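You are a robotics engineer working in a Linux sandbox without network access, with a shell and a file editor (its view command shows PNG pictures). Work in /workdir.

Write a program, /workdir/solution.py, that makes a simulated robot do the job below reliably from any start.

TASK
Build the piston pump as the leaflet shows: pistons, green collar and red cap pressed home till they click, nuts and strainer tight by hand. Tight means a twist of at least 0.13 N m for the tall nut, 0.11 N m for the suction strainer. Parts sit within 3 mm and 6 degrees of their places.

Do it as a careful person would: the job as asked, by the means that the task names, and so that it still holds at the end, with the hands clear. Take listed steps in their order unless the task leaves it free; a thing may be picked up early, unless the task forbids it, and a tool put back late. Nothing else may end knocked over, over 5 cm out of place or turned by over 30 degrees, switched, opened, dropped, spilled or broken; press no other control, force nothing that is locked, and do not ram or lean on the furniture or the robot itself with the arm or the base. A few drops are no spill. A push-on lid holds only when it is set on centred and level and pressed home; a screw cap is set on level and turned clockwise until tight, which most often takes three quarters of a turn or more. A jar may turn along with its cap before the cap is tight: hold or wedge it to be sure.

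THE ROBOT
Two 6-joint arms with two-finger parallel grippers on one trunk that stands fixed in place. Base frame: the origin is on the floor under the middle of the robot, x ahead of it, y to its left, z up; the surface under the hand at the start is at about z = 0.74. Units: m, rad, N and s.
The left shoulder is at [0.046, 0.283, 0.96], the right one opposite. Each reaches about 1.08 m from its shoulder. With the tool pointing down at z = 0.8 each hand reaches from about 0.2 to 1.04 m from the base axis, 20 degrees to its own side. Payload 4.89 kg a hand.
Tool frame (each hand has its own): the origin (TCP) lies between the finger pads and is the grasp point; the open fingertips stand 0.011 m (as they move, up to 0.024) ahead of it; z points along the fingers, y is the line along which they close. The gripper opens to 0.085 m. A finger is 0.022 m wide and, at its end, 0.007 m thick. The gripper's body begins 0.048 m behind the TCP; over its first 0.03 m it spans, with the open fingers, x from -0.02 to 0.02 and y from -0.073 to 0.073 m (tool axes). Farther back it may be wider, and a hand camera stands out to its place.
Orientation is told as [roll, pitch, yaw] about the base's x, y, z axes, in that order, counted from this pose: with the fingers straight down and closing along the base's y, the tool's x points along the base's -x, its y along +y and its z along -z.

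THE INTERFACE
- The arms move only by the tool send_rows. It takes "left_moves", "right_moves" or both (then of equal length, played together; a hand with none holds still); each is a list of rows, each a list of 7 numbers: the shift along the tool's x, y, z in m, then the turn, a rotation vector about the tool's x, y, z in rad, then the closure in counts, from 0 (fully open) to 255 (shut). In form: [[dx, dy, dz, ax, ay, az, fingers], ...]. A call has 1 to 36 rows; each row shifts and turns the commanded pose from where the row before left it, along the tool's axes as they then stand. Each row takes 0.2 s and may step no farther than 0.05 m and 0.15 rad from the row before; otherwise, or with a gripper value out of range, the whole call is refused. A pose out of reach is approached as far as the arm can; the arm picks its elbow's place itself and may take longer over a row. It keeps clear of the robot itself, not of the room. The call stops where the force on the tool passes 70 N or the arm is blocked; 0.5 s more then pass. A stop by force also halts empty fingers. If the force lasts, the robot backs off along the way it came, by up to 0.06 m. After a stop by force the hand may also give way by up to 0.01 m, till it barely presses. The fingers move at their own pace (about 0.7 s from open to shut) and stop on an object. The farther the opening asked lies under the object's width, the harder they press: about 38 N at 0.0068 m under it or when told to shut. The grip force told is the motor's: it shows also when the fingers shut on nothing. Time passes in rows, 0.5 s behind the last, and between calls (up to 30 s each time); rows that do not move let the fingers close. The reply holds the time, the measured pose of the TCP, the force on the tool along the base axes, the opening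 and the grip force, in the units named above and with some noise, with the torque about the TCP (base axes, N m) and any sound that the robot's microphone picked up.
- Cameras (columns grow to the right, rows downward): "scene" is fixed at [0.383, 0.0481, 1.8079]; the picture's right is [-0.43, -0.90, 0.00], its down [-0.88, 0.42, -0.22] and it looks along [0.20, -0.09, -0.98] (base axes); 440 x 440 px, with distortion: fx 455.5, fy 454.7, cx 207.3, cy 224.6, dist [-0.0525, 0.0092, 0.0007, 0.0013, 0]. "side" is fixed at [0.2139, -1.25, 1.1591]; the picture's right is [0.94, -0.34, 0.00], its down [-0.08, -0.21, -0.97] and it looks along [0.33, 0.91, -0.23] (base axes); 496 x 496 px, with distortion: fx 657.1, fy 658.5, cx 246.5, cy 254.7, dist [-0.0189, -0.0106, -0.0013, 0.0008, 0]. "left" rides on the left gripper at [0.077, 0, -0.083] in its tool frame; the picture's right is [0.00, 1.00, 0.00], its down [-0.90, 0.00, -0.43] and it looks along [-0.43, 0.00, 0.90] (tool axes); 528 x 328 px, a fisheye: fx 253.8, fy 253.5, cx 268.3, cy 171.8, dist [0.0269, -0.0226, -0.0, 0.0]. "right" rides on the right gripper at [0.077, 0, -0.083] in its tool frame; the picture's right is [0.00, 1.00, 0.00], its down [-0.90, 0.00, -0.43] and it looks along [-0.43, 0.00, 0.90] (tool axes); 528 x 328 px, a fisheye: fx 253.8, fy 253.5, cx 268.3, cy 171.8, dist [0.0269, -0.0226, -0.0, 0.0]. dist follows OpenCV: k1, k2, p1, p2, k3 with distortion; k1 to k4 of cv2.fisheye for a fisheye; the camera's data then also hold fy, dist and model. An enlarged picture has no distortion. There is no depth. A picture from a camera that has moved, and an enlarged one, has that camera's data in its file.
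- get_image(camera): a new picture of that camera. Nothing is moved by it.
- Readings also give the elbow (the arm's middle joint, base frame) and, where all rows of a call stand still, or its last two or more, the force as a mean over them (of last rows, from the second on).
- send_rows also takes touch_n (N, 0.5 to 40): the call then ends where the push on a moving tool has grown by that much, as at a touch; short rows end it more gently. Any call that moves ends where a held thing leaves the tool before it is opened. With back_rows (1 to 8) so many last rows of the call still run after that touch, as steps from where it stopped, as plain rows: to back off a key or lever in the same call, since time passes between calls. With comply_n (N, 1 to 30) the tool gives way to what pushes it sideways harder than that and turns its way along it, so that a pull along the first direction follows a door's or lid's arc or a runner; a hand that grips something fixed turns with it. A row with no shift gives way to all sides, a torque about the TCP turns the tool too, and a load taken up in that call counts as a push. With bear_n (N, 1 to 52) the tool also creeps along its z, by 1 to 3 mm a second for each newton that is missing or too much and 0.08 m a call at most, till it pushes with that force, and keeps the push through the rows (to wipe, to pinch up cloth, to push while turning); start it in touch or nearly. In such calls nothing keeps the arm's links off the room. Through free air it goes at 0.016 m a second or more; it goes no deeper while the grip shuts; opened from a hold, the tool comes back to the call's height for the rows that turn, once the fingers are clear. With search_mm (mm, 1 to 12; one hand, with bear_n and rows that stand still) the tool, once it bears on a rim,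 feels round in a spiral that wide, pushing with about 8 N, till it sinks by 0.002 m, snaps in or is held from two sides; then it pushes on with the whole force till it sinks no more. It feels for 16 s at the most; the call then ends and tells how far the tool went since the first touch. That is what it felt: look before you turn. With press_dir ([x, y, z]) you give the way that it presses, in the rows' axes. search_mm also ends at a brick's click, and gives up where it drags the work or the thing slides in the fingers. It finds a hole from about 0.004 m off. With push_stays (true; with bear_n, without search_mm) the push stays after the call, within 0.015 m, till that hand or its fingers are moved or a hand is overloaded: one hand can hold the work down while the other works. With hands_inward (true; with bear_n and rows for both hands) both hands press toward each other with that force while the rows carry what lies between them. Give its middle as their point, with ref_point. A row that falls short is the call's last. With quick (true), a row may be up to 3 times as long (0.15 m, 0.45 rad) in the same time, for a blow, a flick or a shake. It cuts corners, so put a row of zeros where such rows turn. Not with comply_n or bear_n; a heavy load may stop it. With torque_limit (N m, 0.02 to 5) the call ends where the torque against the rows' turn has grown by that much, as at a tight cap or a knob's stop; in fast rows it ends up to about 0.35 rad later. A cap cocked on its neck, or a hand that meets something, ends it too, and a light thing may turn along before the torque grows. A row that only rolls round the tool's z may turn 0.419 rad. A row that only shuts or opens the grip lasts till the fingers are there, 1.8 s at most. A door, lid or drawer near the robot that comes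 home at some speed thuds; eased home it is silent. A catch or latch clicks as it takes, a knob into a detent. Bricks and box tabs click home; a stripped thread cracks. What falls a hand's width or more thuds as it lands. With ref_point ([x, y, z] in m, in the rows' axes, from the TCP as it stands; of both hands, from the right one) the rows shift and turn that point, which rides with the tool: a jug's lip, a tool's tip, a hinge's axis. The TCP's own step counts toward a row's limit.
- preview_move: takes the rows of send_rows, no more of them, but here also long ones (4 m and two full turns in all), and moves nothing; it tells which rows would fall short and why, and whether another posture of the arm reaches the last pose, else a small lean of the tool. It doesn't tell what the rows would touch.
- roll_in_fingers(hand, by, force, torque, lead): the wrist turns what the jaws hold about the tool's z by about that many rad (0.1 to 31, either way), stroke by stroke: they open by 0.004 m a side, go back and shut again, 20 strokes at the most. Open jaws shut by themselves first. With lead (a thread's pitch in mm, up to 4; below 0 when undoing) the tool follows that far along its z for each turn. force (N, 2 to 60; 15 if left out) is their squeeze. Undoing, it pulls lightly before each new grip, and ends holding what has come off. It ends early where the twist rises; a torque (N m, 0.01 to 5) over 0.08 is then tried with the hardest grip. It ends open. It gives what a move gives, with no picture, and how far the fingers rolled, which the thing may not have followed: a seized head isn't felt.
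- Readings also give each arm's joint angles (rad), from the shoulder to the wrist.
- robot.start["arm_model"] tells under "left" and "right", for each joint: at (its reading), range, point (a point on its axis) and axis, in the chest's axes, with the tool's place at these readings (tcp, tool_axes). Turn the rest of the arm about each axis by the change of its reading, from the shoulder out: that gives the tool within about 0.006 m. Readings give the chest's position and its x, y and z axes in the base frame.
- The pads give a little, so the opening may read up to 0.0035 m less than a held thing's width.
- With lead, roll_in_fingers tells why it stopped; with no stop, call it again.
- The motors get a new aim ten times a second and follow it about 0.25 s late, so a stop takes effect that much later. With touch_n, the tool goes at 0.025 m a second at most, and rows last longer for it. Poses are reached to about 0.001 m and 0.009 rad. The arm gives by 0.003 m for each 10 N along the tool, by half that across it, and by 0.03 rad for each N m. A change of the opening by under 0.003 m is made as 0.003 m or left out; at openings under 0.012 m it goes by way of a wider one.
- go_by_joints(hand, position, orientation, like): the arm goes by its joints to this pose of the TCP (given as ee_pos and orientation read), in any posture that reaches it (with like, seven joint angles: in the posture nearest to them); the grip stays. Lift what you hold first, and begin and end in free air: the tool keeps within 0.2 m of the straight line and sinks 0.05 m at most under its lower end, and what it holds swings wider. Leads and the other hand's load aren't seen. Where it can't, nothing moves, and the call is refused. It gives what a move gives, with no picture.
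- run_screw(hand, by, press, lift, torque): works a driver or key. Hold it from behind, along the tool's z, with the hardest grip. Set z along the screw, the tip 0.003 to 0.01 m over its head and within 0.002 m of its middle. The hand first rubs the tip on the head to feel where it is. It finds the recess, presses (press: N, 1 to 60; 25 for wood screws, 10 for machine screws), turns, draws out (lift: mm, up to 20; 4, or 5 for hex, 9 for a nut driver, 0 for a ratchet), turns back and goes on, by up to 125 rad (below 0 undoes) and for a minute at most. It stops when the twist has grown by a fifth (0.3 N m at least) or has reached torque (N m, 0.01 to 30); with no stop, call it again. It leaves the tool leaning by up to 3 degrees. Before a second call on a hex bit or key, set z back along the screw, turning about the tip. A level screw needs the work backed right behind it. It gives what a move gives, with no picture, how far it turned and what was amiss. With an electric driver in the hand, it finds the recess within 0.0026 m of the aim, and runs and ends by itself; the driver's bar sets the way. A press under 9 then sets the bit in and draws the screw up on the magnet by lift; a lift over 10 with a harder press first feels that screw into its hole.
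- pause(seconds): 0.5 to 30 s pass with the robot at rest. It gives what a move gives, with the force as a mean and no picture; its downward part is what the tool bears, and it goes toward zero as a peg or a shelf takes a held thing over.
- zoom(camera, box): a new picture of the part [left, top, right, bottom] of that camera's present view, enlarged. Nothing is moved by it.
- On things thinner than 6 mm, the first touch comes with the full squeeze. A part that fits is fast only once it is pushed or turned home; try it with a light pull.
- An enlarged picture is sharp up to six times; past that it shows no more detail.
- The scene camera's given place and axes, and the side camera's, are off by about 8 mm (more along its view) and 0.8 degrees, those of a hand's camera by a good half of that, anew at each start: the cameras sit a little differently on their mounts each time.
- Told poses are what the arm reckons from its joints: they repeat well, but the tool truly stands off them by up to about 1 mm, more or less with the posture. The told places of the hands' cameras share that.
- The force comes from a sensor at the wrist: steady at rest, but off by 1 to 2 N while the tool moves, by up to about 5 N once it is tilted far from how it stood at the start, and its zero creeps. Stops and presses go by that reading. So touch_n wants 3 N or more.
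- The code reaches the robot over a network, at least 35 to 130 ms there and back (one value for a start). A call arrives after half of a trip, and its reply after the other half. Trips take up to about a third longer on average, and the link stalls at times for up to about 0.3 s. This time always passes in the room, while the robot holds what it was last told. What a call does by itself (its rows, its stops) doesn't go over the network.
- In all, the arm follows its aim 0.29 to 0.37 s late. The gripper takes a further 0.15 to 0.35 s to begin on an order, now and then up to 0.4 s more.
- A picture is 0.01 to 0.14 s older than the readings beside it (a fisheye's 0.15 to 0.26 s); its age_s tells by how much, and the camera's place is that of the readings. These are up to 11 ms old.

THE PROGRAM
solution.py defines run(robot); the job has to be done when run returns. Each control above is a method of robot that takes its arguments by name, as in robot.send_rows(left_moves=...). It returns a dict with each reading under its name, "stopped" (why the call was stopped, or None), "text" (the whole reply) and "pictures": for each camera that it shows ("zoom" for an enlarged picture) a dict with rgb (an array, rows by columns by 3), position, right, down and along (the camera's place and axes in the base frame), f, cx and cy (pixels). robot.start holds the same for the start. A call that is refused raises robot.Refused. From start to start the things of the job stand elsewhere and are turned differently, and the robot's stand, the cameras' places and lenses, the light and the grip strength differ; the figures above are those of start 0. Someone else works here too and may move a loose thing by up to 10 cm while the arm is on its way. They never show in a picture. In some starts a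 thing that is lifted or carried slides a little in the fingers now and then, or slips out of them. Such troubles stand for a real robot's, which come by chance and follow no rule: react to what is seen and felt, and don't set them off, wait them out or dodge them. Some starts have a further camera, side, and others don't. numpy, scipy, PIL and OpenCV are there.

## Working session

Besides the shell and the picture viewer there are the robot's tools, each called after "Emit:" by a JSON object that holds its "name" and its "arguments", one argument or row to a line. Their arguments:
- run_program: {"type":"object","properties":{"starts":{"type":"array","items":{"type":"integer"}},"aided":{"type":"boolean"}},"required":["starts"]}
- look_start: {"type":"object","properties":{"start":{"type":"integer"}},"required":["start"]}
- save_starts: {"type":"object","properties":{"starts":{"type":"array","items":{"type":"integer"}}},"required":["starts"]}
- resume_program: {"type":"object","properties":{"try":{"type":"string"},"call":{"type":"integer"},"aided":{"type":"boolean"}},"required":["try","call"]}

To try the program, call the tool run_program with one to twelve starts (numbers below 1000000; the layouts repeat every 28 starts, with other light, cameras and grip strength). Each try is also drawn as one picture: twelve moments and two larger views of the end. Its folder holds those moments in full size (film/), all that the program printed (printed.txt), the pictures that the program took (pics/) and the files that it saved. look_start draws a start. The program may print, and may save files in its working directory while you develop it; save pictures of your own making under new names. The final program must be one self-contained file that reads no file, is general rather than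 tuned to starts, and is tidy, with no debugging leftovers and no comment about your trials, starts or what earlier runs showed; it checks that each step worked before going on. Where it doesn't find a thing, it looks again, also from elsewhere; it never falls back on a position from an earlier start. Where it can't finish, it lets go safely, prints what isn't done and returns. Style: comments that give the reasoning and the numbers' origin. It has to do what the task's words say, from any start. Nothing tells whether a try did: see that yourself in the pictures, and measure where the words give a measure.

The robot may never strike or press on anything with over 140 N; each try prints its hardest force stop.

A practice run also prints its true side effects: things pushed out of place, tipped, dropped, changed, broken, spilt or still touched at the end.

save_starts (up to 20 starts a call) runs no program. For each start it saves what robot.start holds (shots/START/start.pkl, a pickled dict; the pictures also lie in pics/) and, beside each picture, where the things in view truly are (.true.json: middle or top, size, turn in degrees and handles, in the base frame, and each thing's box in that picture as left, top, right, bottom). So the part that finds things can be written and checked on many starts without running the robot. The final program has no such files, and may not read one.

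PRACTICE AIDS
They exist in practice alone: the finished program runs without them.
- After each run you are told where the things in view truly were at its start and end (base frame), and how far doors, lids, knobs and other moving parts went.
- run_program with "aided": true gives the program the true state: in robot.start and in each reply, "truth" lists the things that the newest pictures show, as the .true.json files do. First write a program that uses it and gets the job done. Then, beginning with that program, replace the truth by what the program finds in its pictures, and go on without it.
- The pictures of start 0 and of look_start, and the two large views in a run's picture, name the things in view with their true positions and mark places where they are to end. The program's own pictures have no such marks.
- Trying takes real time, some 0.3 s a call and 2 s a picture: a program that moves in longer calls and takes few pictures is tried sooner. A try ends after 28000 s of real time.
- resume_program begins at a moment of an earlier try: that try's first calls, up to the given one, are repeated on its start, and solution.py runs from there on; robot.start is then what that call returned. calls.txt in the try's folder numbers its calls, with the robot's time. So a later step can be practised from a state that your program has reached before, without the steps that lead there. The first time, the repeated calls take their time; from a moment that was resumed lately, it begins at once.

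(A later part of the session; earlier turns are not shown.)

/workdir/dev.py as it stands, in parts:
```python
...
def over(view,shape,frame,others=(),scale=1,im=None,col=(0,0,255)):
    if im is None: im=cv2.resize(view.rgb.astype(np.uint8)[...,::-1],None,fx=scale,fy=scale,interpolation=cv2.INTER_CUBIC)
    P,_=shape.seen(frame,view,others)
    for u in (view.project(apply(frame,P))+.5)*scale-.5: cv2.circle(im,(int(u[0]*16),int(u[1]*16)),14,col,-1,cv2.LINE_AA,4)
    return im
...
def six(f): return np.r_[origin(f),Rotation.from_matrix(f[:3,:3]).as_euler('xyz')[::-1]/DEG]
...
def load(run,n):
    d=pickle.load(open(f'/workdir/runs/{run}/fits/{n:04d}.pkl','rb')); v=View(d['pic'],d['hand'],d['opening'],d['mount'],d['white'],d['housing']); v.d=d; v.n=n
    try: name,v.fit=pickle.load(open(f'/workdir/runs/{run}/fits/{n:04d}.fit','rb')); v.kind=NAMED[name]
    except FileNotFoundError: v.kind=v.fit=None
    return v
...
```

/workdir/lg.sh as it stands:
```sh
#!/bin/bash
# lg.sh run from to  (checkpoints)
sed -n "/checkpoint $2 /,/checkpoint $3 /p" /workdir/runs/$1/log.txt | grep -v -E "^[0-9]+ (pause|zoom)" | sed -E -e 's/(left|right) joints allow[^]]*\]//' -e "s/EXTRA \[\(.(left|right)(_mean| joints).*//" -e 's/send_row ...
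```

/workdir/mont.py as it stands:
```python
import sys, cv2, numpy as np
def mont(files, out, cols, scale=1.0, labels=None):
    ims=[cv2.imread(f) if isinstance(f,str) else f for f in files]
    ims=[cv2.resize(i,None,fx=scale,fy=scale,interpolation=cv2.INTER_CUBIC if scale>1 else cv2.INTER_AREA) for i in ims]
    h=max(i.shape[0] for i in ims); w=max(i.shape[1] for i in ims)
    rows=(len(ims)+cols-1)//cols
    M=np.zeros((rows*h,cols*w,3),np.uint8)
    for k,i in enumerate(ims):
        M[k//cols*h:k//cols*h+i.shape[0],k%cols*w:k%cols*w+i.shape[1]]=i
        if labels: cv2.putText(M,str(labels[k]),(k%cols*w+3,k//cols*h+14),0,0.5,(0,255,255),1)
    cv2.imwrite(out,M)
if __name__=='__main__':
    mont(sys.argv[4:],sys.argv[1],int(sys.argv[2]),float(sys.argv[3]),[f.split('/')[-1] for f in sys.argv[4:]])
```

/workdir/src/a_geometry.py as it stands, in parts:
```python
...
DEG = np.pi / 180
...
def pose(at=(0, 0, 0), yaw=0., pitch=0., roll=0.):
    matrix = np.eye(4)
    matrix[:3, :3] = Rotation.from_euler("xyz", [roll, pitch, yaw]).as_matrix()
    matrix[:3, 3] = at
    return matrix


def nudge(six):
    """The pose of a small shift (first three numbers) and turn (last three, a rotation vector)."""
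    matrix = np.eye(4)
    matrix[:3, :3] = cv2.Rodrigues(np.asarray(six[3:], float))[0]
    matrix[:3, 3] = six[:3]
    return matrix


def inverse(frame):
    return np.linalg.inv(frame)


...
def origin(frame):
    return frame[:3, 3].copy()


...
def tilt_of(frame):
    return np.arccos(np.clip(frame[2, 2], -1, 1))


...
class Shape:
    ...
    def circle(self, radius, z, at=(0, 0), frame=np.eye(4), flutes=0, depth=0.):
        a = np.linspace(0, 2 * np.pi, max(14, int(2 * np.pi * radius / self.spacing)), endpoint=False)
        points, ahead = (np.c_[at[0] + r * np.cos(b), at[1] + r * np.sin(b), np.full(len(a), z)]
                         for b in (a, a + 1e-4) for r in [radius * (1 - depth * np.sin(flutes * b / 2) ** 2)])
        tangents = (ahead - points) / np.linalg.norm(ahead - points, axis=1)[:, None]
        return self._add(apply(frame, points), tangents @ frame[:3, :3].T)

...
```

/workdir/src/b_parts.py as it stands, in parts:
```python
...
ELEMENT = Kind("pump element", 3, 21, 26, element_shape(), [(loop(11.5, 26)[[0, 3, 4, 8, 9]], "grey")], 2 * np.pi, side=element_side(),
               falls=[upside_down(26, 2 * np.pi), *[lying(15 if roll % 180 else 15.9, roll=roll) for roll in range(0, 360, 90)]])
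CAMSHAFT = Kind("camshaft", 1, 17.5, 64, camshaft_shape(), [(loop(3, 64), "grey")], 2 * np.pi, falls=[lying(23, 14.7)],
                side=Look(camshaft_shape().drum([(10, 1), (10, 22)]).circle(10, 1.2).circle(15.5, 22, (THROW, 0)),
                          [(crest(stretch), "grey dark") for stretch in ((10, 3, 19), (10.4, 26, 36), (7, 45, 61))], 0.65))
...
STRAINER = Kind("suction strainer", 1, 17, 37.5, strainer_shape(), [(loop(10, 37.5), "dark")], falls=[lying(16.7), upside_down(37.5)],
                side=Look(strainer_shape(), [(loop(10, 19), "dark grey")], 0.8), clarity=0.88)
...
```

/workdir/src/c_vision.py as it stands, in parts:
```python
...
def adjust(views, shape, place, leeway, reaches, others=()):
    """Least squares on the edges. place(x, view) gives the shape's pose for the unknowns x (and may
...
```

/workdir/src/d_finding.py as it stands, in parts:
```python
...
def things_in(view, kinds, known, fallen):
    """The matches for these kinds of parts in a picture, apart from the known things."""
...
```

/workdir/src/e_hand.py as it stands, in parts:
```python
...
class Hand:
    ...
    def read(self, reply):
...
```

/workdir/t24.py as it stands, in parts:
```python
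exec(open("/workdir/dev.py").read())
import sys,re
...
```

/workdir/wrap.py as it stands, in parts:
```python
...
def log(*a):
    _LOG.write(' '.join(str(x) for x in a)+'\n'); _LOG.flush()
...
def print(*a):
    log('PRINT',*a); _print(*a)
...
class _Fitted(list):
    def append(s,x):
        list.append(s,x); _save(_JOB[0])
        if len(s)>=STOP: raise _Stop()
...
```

View /workdir/v/a.png

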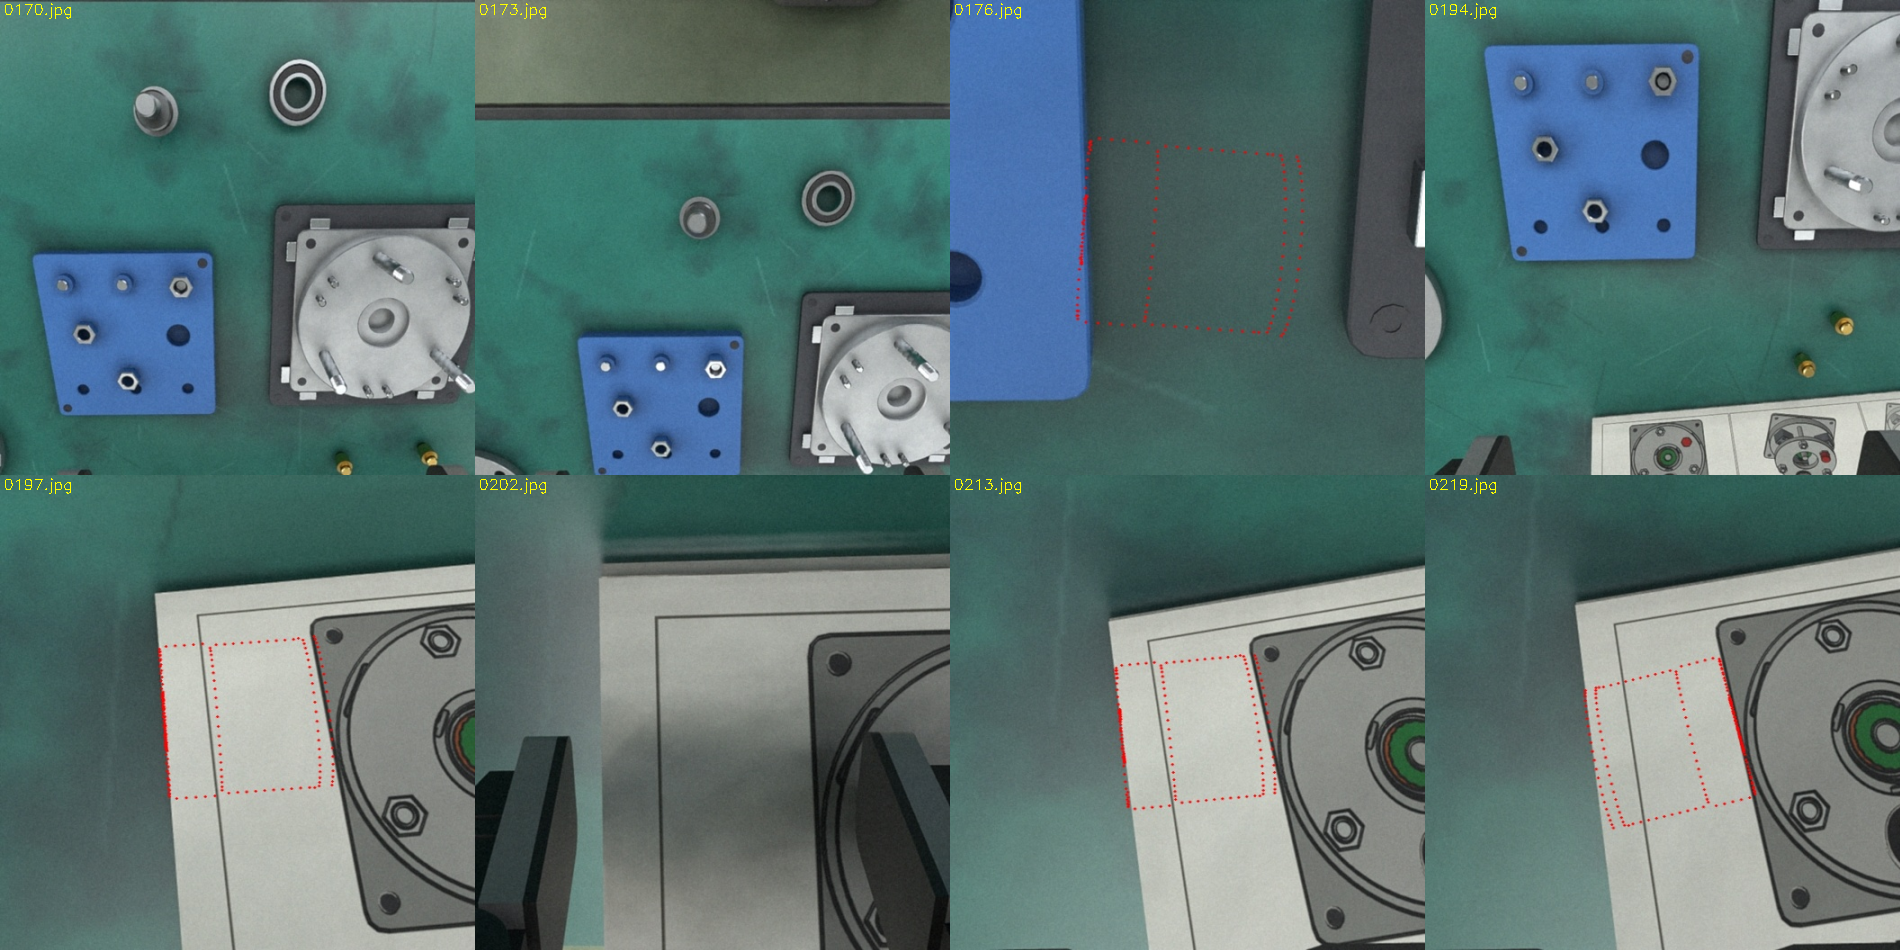

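```bash
cd /workdir && awk '/DROPPED pump element \[-71/{f=1} /DROPPED cam bearing/{exit} f' runs/028_start30/log.txt | grep -E "^ |PRINT|####" | cut -c1-170 | head -60; echo; awk '/DROPPED tall nut/{f=1} /DROPPED green/{exit} f' runs/028_start37/log.txt | grep -vE "^[0-9]+ (zoom|pause)" | grep -B3 -E "^ |PRINT|####" | cut -c1-200 | grep -v survey | head -70
```

```text
#### DROPPED pump element [-71. 110. 131.]
PRINT Attempt 1: test drop.
   <survey> (array([-71., 110.]), [('pump element', 1.0, array([-15., 286.,  16.]), 0), ('pump element', np.float64(0.89), array([-20., 111.,  13.]), 180), ('pump element
   <plan> ('pump element', 'left', array([-115.69,  -28.  ,   -0.  ]), array([-91.37, 166.34,  21.  , -90.36,  -0.  ,  90.  ]))
   fit@1668 pump element q 0.52 in housing [-18.2 111.9  26.  153.3   0.  180. ] tilt 180
   fit@1671 pump element q 0.54 in housing [-18.7 111.   26.  156.4  -0.  180. ] tilt 180
   <survey> (array([-20., 111.]), [('pump element', 1.0, array([-15., 286.,  16.]), 0), ('pump element', np.float64(0.93), array([-19., 111.,  13.]), 180), ('pump element
   <plan> ('pump element', 'left', array([-113.92,  -28.  ,   -0.  ]), array([-91.37, 166.34,  21.  , -90.36,  -0.  ,  90.  ]))
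   fit@1677 pump element q 0.53 in housing [ -18.3  111.4   26.   153.5   -0.  -180. ] tilt 180
   fit@1680 pump element q 0.54 in housing [-18.5 111.7  26.  153.6  -0.  180. ] tilt 180
   <survey> (array([-19., 111.]), [('pump element', 1.0, array([-15., 286.,  16.]), 0), ('pump element', np.float64(0.93), array([-19., 111.,  13.]), 180), ('pump element
   <plan> ('pump element', 'left', array([-114.3,  -28. ,   -0. ]), array([-91.37, 166.34,  21.  , -90.36,  -0.  ,  90.  ]))
   fit@1686 pump element q 0.54 in housing [ -18.4  111.5   26.   153.5   -0.  -180. ] tilt 180
   fit@1689 pump element q 0.53 in housing [-18.5 111.5  26.  153.5  -0.  180. ] tilt 180
   <survey> (array([-19., 111.]), [('pump element', 1.0, array([-15., 286.,  16.]), 0), ('pump element', np.float64(0.91), array([-19., 111.,  13.]), 180), ('pump element
   <plan> ('pump element', 'left', array([-112.38,  -28.  ,   -0.  ]), array([-91.37, 166.34,  21.  , -90.36,   0.  ,  90.  ]))
   fit@1695 pump element q 0.53 in housing [-18.2 111.7  26.  153.6  -0.  180. ] tilt 180
   fit@1698 pump element q 0.53 in housing [-18.4 111.5   0.  154.8   0.   -0. ] tilt 0
   <survey> (array([-19., 111.]), [('pump element', 1.0, array([-15., 286.,  16.]), 0), ('pump element', np.float64(0.93), array([-19., 111.,  13.]), 180), ('pump element
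   <plan> ('pump element', 'left', array([-113.8,  -28. ,   -0. ]), array([-91.37, 166.34,  21.  , -90.36,  -0.  ,  90.  ]))
   fit@1704 pump element q 0.53 in housing [-18.5 111.7  26.  153.6  -0.  180. ] tilt 180
   fit@1707 pump element q 0.53 in housing [-18.3 111.4   0.  154.9   0.   -0. ] tilt 0
   <survey> (array([-19., 111.]), [('pump element', 1.0, array([-15., 286.,  16.]), 0), ('pump element', np.float64(0.94), array([-19., 111.,  13.]), 180), ('pump element
   <plan> ('pump element', 'left', array([-114.36,  -28.  ,   -0.  ]), array([-91.37, 166.34,  21.  , -90.36,  -0.  ,  90.  ]))
   fit@1713 pump element q 0.54 in housing [ -18.2  111.5   26.   153.5    0.  -180. ] tilt 180
   fit@1716 pump element q 0.52 in housing [-18.3 111.4   0.  154.9   0.   -0. ] tilt 0
   <survey> (array([-19., 111.]), [('pump element', 1.0, array([-15., 286.,  16.]), 0), ('pump element', np.float64(0.93), array([-19., 111.,  13.]), 180), ('pump element
   <plan> ('pump element', 'left', array([-114.04,  -28.  ,   -0.  ]), array([-91.37, 166.34,  21.  , -90.36,   0.  ,  90.  ]))
   fit@1722 pump element q 0.54 in housing [-18.2 111.7  26.  153.6  -0.  180. ] tilt 180
   fit@1725 pump element q 0.54 in housing [-18.5 111.1   0.  154.9   0.    0. ] tilt 0
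   <survey> (array([-19., 111.]), [('pump element', 1.0, array([-15., 286.,  16.]), 0), ('pump element', np.float64(0.92), array([-19., 111.,  13.]), 180), ('pump element
   <plan> ('pump element', 'left', array([-113.58,  -28.  ,   -0.  ]), array([-91.37, 166.34,  21.  , -90.36,  -0.  ,  90.  ]))
   fit@1731 pump element q 0.54 in housing [ -18.3  111.7   26.   153.5    0.  -180. ] tilt 180
   fit@1734 pump element q 0.53 in housing [-18.7 111.5   0.  154.9   0.   -0. ] tilt 0
   <survey> (array([-19., 111.]), [('pump element', 1.0, array([-15., 286.,  16.]), 0), ('pump element', np.float64(0.93), array([-19., 111.,  13.]), 180), ('pump element
   <plan> ('pump element', 'left', array([-114.45,  -28.  ,   -0.  ]), array([-91.37, 166.34,  21.  , -90.36,   0.  ,  90.  ]))
   fit@1740 pump element q 0.52 in housing [ -18.4  111.4   26.   153.5   -0.  -180. ] tilt 180
   fit@1743 pump element q 0.57 in housing [-18.5 111.8  26.  153.5   0.  180. ] tilt 180
   <survey> (array([-19., 111.]), [('pump element', 1.0, array([-15., 286.,  16.]), 0), ('pump element', np.float64(0.91), array([-19., 111.,  13.]), 180), ('pump element
   <plan> ('pump element', 'left', array([-112.8,  -28. ,   -0. ]), array([-91.37, 166.34,  21.  , -90.36,   0.  ,  90.  ]))
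   fit@1749 pump element q 0.54 in housing [ -18.2  111.7   26.   153.6    0.  -180. ] tilt 180
   fit@1752 pump element q 0.55 in housing [-18.6 111.5   0.  154.9   0.    0. ] tilt 0
   <survey> (array([-19., 111.]), [('pump element', 1.0, array([-15., 286.,  16.]), 0), ('pump element', np.float64(0.94), array([-19., 111.,  13.]), 180), ('pump element
   <plan> ('pump element', 'left', array([-113.92,  -28.  ,   -0.  ]), array([-91.37, 166.34,  21.  , -90.36,   0.  ,  90.  ]))
   fit@1758 pump element q 0.54 in housing [ -18.1  111.7   26.   153.5    0.  -180. ] tilt 180
   fit@1761 pump element q 0.53 in housing [-18.6 111.4   0.  154.9   0.    0. ] tilt 0
   <survey> (array([-19., 111.]), [('pump element', 1.0, array([-15., 286.,  16.]), 0), ('pump element', np.float64(0.93), array([-19., 111.,  13.]), 180), ('pump element
   <plan> ('pump element', 'left', array([-114.01,  -28.  ,   -0.  ]), array([-91.37, 166.34,  21.  , -90.36,  -0.  ,  90.  ]))
   fit@1767 pump element q 0.54 in housing [-18.2 111.8  26.  153.6   0.  180. ] tilt 180
   fit@1770 pump element q 0.54 in housing [-18.4 111.7  26.  153.8  -0.  180. ] tilt 180
   <survey> (array([-19., 111.]), [('pump element', 1.0, array([-15., 286.,  16.]), 0), ('pump element', np.float64(0.91), array([-19., 111.,  13.]), 180), ('pump element
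   <plan> ('pump element', 'left', array([-113.67,  -28.  ,   -0.  ]), array([-91.37, 166.34,  21.  , -90.36,   0.  ,  90.  ]))
   fit@1776 pump element q 0.54 in housing [-18.2 111.6  26.  153.5  -0.  180. ] tilt 180
   fit@1779 pump element q 0.54 in housing [-18.4 111.4   0.  154.8   0.   -0. ] tilt 0
   <survey> (array([-19., 111.]), [('pump element', 1.0, array([-15., 286.,  16.]), 0), ('pump element', np.float64(0.91), array([-19., 111.,  13.]), 180), ('pump element
   <plan> ('pump element', 'left', array([-112.21,  -28.  ,   -0.  ]), array([-91.37, 166.34,  21.  , -90.36,   0.  ,  90.  ]))
   fit@1785 pump element q 0.61 in housing [-18.3 111.4  26.  154.5   0.  180. ] tilt 180
   <plan> ('pump element', 'left', array([-115.16,  -28.  ,    0.  ]), array([-91.37, 166.34,  21.  , -90.36,  -0.  ,  90.  ]))
   <grasp> ('pump element', array([  5.87,  -0.02,  -5.9 , -89.94,  -0.26, 152.1 ]))
   <plan> ('pump element', 'left', array([  0., -28.,  -0.]), array([-104.37,  166.43,    0.  ,  -90.36,    0.  ,    0.  ]))

#### DROPPED tall nut [   6. -130.  119.]
PRINT Attempt 1: test drop.
1754  right=3 c=255 | t4713 at[   5.  -127.5  118.   -31.8  -13.2    0.1] err[ 0.4  0.1 -0.1] F[-1.2 -1.6 -1.5] Tq[ 0.16 -0.21  0.07] w0.0 f23.6 || 
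1755  right=10 c=255 | t4716 at[  -2.8 -128.3  319.    -0.1   -0.1    0.2] err[ 0.2 -0.8  0.5] F[-0.6 -0.1 -1.1] Tq[-0.04 -0.1  -0.01] w0.0 f23.1 || 
1756  right=1 c=0 | t4718 at[  -2.8 -128.3  319.    -0.1    0.     0.2] err[ 0.1 -0.6  0.4] F[-0.5  0.  -1.2] Tq[-0.03 -0.1   0.  ] w84.9 f0.1 || 
   <plan> ('tall nut', 'right', array([ 90.75, -28.  ,   0.  ]), array([-203.79, -146.01,   13.51,  150.2 ,    0.  ,  180.  ]))
1759  right=17 c=0 | t4729 at[-137.8 -145.5   96.5   90.7   -0.2    0.2] err[-0.1  0.  -0.4] F[-0.5  0.1  0.1] Tq[-0.05 -0.09  0.01] w84.9 f0.1 || 
   fit@1761 tall nut q 0.62 in housing [-136.3 -134.5    8.4  -78.4   60.    90. ] tilt 90
   <plan> ('tall nut', 'right', array([ 11.61, -28.  ,   0.  ]), array([-203.79, -146.01,    1.51, -149.8 ,    0.  ,    0.  ]))
1762  right=1 c=179 | t4733 at[-137.4 -145.5   96.6   90.7   -0.2    0.2] err[ 0.3  0.  -0.2] F[-0.4  0.1  0. ] Tq[-0.05 -0.07  0.  ] w25.2 f0.1 || 
1763  right=26 c=179 | t4739 at[-160.1 -139.8   43.8   11.7  -28.1   -0.1] err[ 0.6 -0.3 -0.1] F[-0.8 -4.2 -0.4] Tq[ 0.54 -0.14  0.24] w26.7 f0.1 || 
1764  right=1 c=179 | t4740 at[-160.3 -139.7   44.    11.7  -28.1    0.1] err[ 0.4 -0.2  0.1] F[-1.3 -4.2  0. ] Tq[ 0.54 -0.19  0.23] w25.2 f0.0 || 
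PRINT Attempt 2: the tall nut is no longer where it was.
1767  right=1 c=179 | t4742 at[-160.3 -139.7   44.    11.7  -28.1    0.1] err[ 0.4 -0.2  0.1] F[-1.4 -4.5  0. ] Tq[ 0.57 -0.18  0.26] w25.2 f0.0 || 
   <plan> ('tall nut', 'right', array([-90.89, -28.  ,   0.  ]), array([ 126.11, -114.89,   13.51,   90.2 ,    0.  ,  180.  ]))
1768  right=30 c=179 | t4749 at[  81.6 -136.4   97.3  -90.8    0.1   -0.1] err[0.3 0.1 0.4] F[-0.6 -0.5 -1. ] Tq[ 0.05 -0.1   0.01] w24.9 f0.0 || 
1769  right=1 c=0 | t4751 at[  81.6 -136.4   97.2  -90.8    0.1   -0.1] err[0.2 0.1 0.2] F[-0.7 -0.8 -0.6] Tq[ 0.08 -0.12  0.01] w85.2 f0.0 || 
   fit@1771 tall nut NONE
1772  right=22 c=0 | t4758 at[  90.2 -136.7  154.     0.1   15.6   -0.1] err[ 0.1 -0.1 -0.2] F[ 0.1  2.3 -1.9] Tq[-0.37  0.05  0.07] w85.2 f0.1 || 
   fit@1774 tall nut NONE
   <plan> ('tall nut', 'right', array([-33.6 ,   0.  , -16.87]), array([  36.92, -355.19,    1.51,  150.2 ,    0.  ,    0.  ]))
1775  right=10 c=0 | t4763 at[  23.1 -274.5  115.4  -33.8   -0.1    0.2] err[-0.3  0.2 -0.1] F[ 0.  -0.6 -0.8] Tq[ 0.05 -0.02  0.01] w85.2 f0.1 || 
   fit@1777 tall nut q 0.94 in housing [  23.  -274.    16.    -0.6    0.     0. ] tilt 0
   <plan> ('tall nut', 'right', array([-0.61,  0.  ,  0.  ]), None)
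--
1780  right=1 c=180 | t4770 at[  23.4 -273.9   58.5   -0.8    0.    -0.1] err[0.5 0.1 0. ] F[-0.5 -0.5 -0.4] Tq[ 0.02 -0.1   0.01] w25.2 f0.1 || 
1783  right=5 touch_n=5.0 c=180 | t4773 at[  23.3 -273.8   44.7   -0.8    0.    -0.1] err[0.4 0.2 0.2] F[-0.9 -0.7 -0.5] Tq[ 0.05 -0.14  0.01] w25.2 f0.1 || 
1784  right=1 c=255 | t4775 at[  23.3 -273.8   44.7   -0.5    0.    -0.1] err[0.4 0.2 0.2] F[-1.2 -0.5 -0.5] Tq[ 0.02 -0.18  0.01] w16.8 f30.8 || 
   <grasp> ('tall nut', array([ -0.35,   0.06, -28.66,   0.2 ,  -0.  ,   0.11]))
#### READY tall nut 78 s
--
1788  right=11 touch_n=5.0 c=255 | t4781 at[  35.9 -353.    28.4   -0.    -0.1   -0.1] err[0.5 0.  9.7] F[-0.9  0.   0. ] Tq[-0.04 -0.19  0.  ] w16.8 f30.8 || stopped in row 10 (right hand): the force
1789  right=1 c=184 | t4783 at[  35.9 -353.    28.4   -0.    -0.1   -0.1] err[0. 0. 0.] F[-0.9  0.3 -0.8] Tq[-0.08 -0.15  0.  ] w23.1 f0.2 || 
1790  right=1 c=184 | t4784 at[  35.8 -352.9   42.    -0.    -0.1   -0.1] err[-0.1  0.1 -0.2] F[ 0.   0.5 -1.6] Tq[-0.1  -0.02 -0.01] w23.1 f0.0 || 
   <plan> ('transfer tube', 'right', array([15., -0.,  0.]), None)
1791  right=14 c=184 | t4788 at[152.1 -13.4 108.8  15.1   0.3   0.3] err[-0.3 -0.4  0.3] F[-0.3  0.2 -0.9] Tq[-0.06 -0.08  0.  ] w23.1 f0.0 || 
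1792  right=1 c=0 | t4789 at[152.1 -13.4 109.7  15.1   0.2   0.3] err[-0.1 -0.2  1. ] F[-0.4  0.4 -1.2] Tq[-0.1  -0.08  0.  ] w85.2 f0.0 || 
   fit@1794 transfer tube q 0.79 in housing [153.4 -14.9   0.   -0.   -0.   -0. ] tilt 0
   <plan> ('transfer tube', 'right', array([15., -0., -0.]), None)
--
1799  right=1 c=186 | t4797 at[153.3 -15.2  60.1  15.1   0.2  -0.1] err[-0.2 -0.3 -0.4] F[-0.8 -0.2 -1.1] Tq[-0.02 -0.12  0.01] w22.8 f0.0 || 
1802  right=9 touch_n=5.0 c=186 | t4801 at[153.  -15.   35.5  15.1   0.2  -0.1] err[-0.5 -0.1 -0. ] F[-0.7 -0.2 -0.1] Tq[-0.02 -0.12  0.  ] w22.8 f0.1 || 
1803  right=1 c=255 | t4802 at[152.9 -15.   35.5  15.1  -0.3  -0.2] err[-0.6 -0.1 -0. ] F[-0.5 -0.1 -0.2] Tq[-0.02 -0.11  0.  ] w14.7 f30.2 || 
   <grasp> ('transfer tube', array([  0.61,   0.07, -35.46, -15.07,  -0.19,   0.17]))
1804  right=4 c=255 | t4804 at[152.7 -15.  127.7  15.1  -0.2  -0.2] err[-0.8 -0.1 -0.2] F[ 0.1  0.1 -1.5] Tq[-0.06  0.   -0.02] w14.7 f31.5 || 
1805  right=6 c=168 | t4806 at[128.7 -12.4 127.7  15.1  12.    0.2] err[ 0.1 -0.2 -0.2] F[ 0.1  1.7 -2.2] Tq[-0.3   0.05  0.04] w28.5 f0.0 || heard: thud EXTRA [('heard', 'thud')]
1806  right=1 c=255 | t4808 at[128.7 -12.4 127.7  15.1  12.    0.2] err[ 0.1 -0.2 -0.2] F[ 0.3  1.5 -1.9] Tq[-0.27  0.07  0.03] w0.0 f24.8 || 
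#### DROPPED transfer tube [129. -15. 129.]
PRINT Attempt 1: test drop.
1807  right=3 c=255 | t4809 at[128.7 -12.4 127.7  15.1  12.    0.2] err[ 0.1 -0.2 -0.2] F[ 0.3  1.7 -1.9] Tq[-0.29  0.08  0.04] w0.0 f25.3 || 
1808  right=8 c=255 | t4811 at[ 58.9 -12.5 317.5  -0.2  -0.1   0. ] err[-0.5 -0.1 -1. ] F[-0.5 -0.3 -2. ] Tq[ 0.   -0.09  0.  ] w0.0 f25.2 || 
1809  right=1 c=0 | t4813 at[ 58.9 -12.4 317.9  -0.2  -0.1   0. ] err[-0.4  0.  -0.4] F[-0.3  0.4 -2. ] Tq[-0.12 -0.06 -0.01] w84.9 f0.1 || 
1812  right=9 c=0 | t4820 at[160.6  -3.9 109.7  -0.2   0.    0. ] err[-0.4  0.6 -0.3] F[-1.   0.1 -1.3] Tq[-0.07 -0.17  0.01] w84.9 f0.1 || 
   fit@1814 transfer tube q 0.96 in housing [156.4 -10.8   7.5   0.   90.  -38.9] tilt 90
   <plan> ('transfer tube', 'right', array([ 38.86, -28.  ,  -0.  ]), array([ 126.11, -114.89,   31.51,  120.2 ,    0.  , -180.  ]))
1815  right=8 c=0 | t4824 at[168.3  -1.5  95.6  38.8   0.    0.1] err[ 0.2 -0.1  0.6] F[-1.2  0.5 -0.8] Tq[-0.12 -0.19  0.  ] w84.9 f0.0 || 
   fit@1817 transfer tube q 1.03 in housing [156.3 -10.6   7.5   0.   90.  -38.5] tilt 90
   <plan> ('transfer tube', 'right', array([ 38.54, -28.  ,  -0.  ]), array([ 126.11, -114.89,   31.51,  120.2 ,    0.  ,  180.  ]))
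--
1820  right=1 c=186 | t4832 at[153.2 -13.4  43.8  38.6 -28.1   0.2] err[ 0.2 -0.2  0. ] F[-0.3 -4.4  1. ] Tq[ 0.52 -0.01  0.2 ] w23.7 f0.2 || 
1823  right=7 touch_n=5.0 c=186 | t4835 at[159.4  -7.8  27.3  38.6 -28.1   0.2] err[-0.6 -0.1  0.4] F[-0.6 -3.5 -0.6] Tq[ 0.48 -0.14  0.14] w23.7 f0.0 || 
1824  right=1 c=255 | t4837 at[159.4  -7.8  27.2  38.6 -28.1   0.2] err[-0.6 -0.1  0.3] F[-0.6 -3.7 -0.6] Tq[ 0.5  -0.14  0.15] w14.7 f30.3 || 
   <grasp> ('transfer tube', array([ -12.95,   -0.04,  -15.48, -179.68,   61.87, -179.56]))
1825  right=36 c=255 | t4843 at[141.7 -84.7 141.2 -23.4  28.    0.3] err[ 6.7 45.4 95.3] F[ 1.1  2.5 -1.3] Tq[-0.33  0.14  0.15] w14.7 f30.8 || right hand out of reach, approached as far as the arm ca
1826  right=7 c=255 | t4844 at[144.4 -89.  135.5 -24.5  29.7   1.9] err[ 9.4 41.1 89.6] F[ 0.4  2.2 -1.1] Tq[-0.31  0.04  0.12] w14.7 f30.9 || right hand out of reach, approached as far as the arm can
PRINT Attempt 2: the right arm did not get where it was sent: out of reach.
--
1829  right=11 touch_n=5.0 c=255 | t4852 at[ 136.  -130.1   26.6  -58.7   61.4    0.8] err[ 1.  -0.  10.7] F[2.5 1.2 1.6] Tq[-0.09 -0.01  0.21] w14.7 f31.2 || stopped in row 10 (right hand): the force
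1830  right=1 c=190 | t4854 at[ 136.  -130.1   26.5  -59.5   61.6   -0.1] err[ 0.   0.  -0.1] F[2.4 1.  0.9] Tq[-0.12 -0.03  0.21] w21.6 f0.0 || 
1831  right=1 c=190 | t4855 at[ 144.2 -144.4   34.5  -59.5   61.5   -0.1] err[-0.  -0.3 -1. ] F[ 1.5  0.5 -0.6] Tq[0.05 0.02 0.09] w21.6 f0.1 || 
```

```bash
cd /workdir && python3 mont.py v/a.png 4 0.9 runs/028_start30/fits/1{668,671,707}.jpg runs/028_start37/fits/17{58,61,66}.jpg; W=330 ./lg.sh 028_start37 1825 1828
```

```text
(no output)
```

View /workdir/v/a.png

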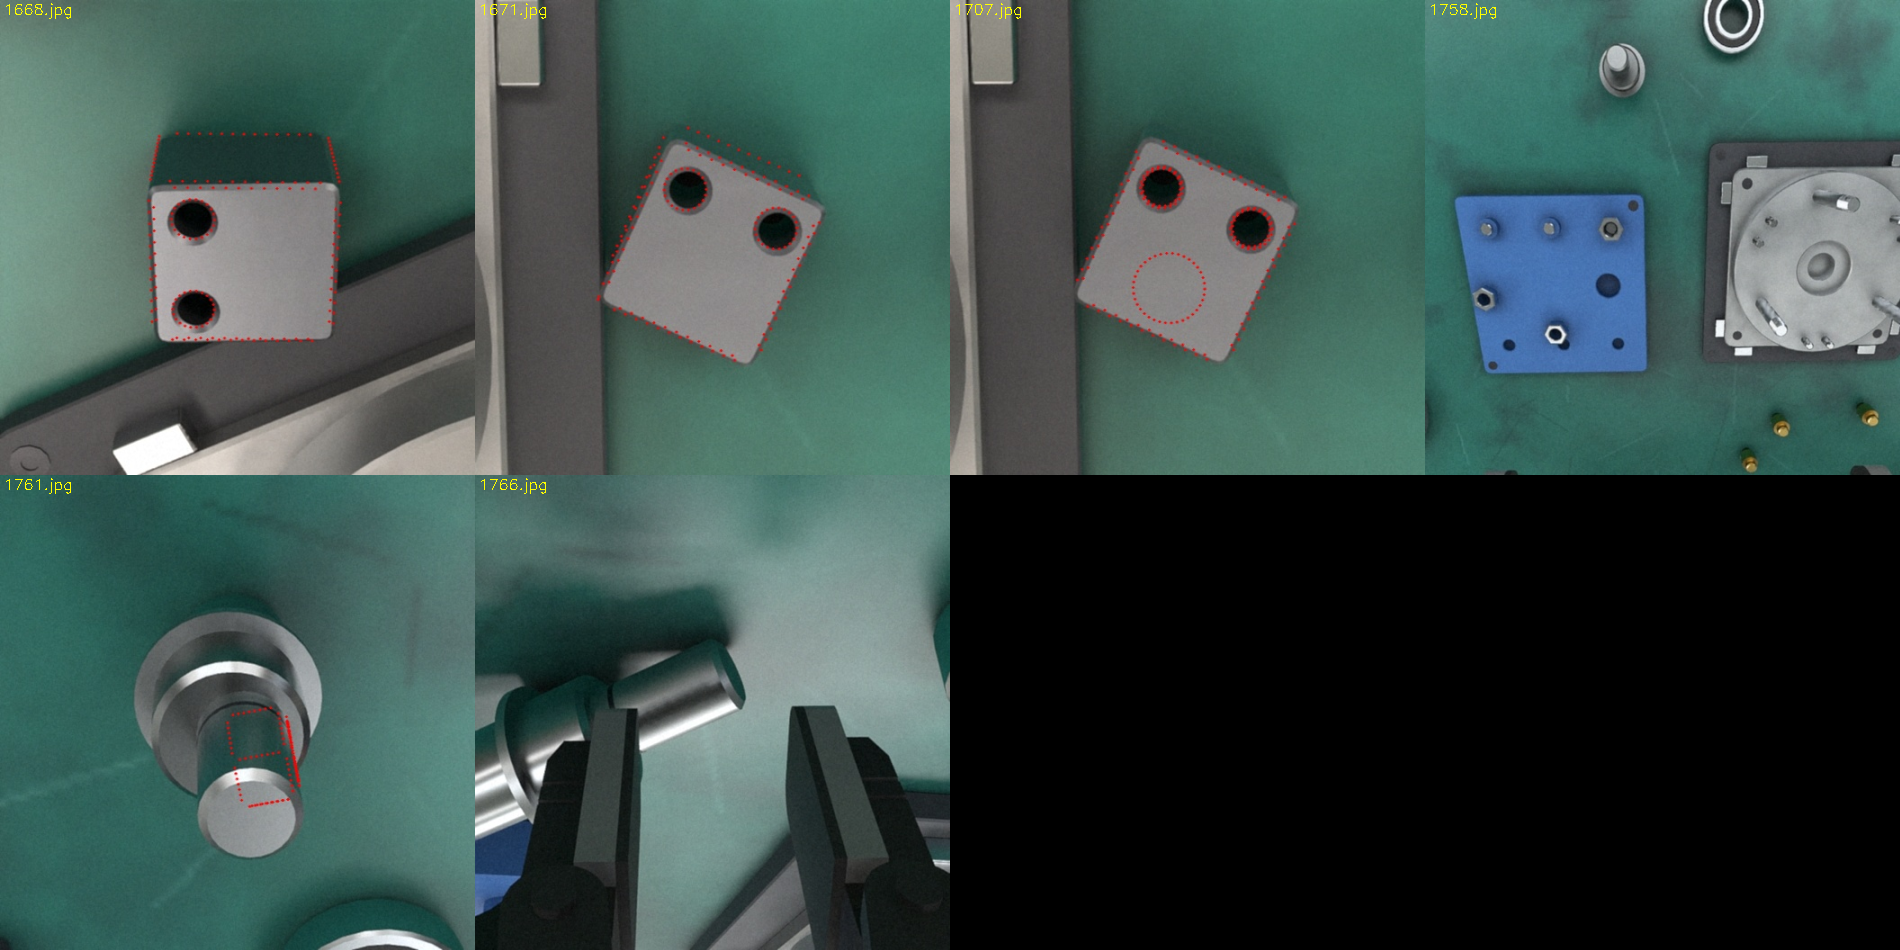

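```bash
cd /workdir && cat > t25.py <<'E'
exec(open("/workdir/dev.py").read())
V=[load('028_start30',n) for n in (1668,1671,1785)]
k=ELEMENT; f=V[0].fit; about=f@pose(k.middle)
place=lambda x,_=None: about@nudge(x)@pose(-k.middle)
x,sh=adjust(V,k.side.shape,place,[2,2,2,.2,.2,.2],(7,6,5,4,3,2,2)); print(x,sh,six(inverse(V[0].housing)@place(x)))
ims=[over(v,k.side.shape,place(x),scale=2)[230:830,230:830] for v in V]
import re
L=open('runs/028_start37/log.txt').read()
out=[]
for n,b,pts in re.findall(r'arrivals@(\d+) vs (\d+) \[(array.*)\]',L)[:9]:
    v=load('028_start37',int(n)); im=v.rgb.astype(np.uint8)[...,::-1].copy()
    for a,c in re.findall(r'\[ *([\d.]+), +([\d.]+)\]',pts): cv2.circle(im,(int(float(a)),int(float(c))),20,(0,0,255),2)
    cv2.putText(im,n,(5,20),0,.7,(0,255,255),2); out.append(cv2.resize(im,(450,450)))
cv2.imwrite('v/a.png',np.vstack([np.hstack(ims),np.hstack(out[1:5]),np.hstack(out[5:9])]))
v=load('028_start37',503)
for t in things_in(v,[CAMSHAFT,STRAINER],[],True): print(t.kind.name,t.quality,t.middle-origin(v.housing),tilt_of(t.frame)/DEG)
E
python3 t25.py
```

```text
[-0.21 -0.21 -0.4  -0.   -0.01 -0.03] 0.4951830443159923 [-18.24 111.64  26.4  154.85   0.73 179.95]
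camshaft 0.4141681775032917 [-160.74  -79.14   32.  ] 0.0
suction strainer 0.818981643894623 [-167.94  -79.6    18.75] 180.0
camshaft 0.7004849981693995 [-136.76 -155.67   32.  ] 0.0
suction strainer 0.7177644728380402 [-133.17 -158.8    18.75] 180.0
camshaft 0.5459147206890212 [-67.38 -22.65  14.88] 104.70000000242828
suction strainer 0.6031362922943156 [-53.74   5.61  16.7 ] 89.99999999855284
camshaft 0.3659863638439306 [-67.87  57.87  14.88] 104.70000000243252
suction strainer 0.5675947916870181 [-60.56  65.32  16.7 ] 89.99999997753537
suction strainer 0.4076951109273459 [ -34.69 -159.88   32.7 ] 89.99999999319863
camshaft 0.4130142629146576 [ -48.33 -160.31   48.  ] 0.0
suction strainer 0.2765948892287586 [  49.88 -124.05   16.7 ] 90.00000000118361
```

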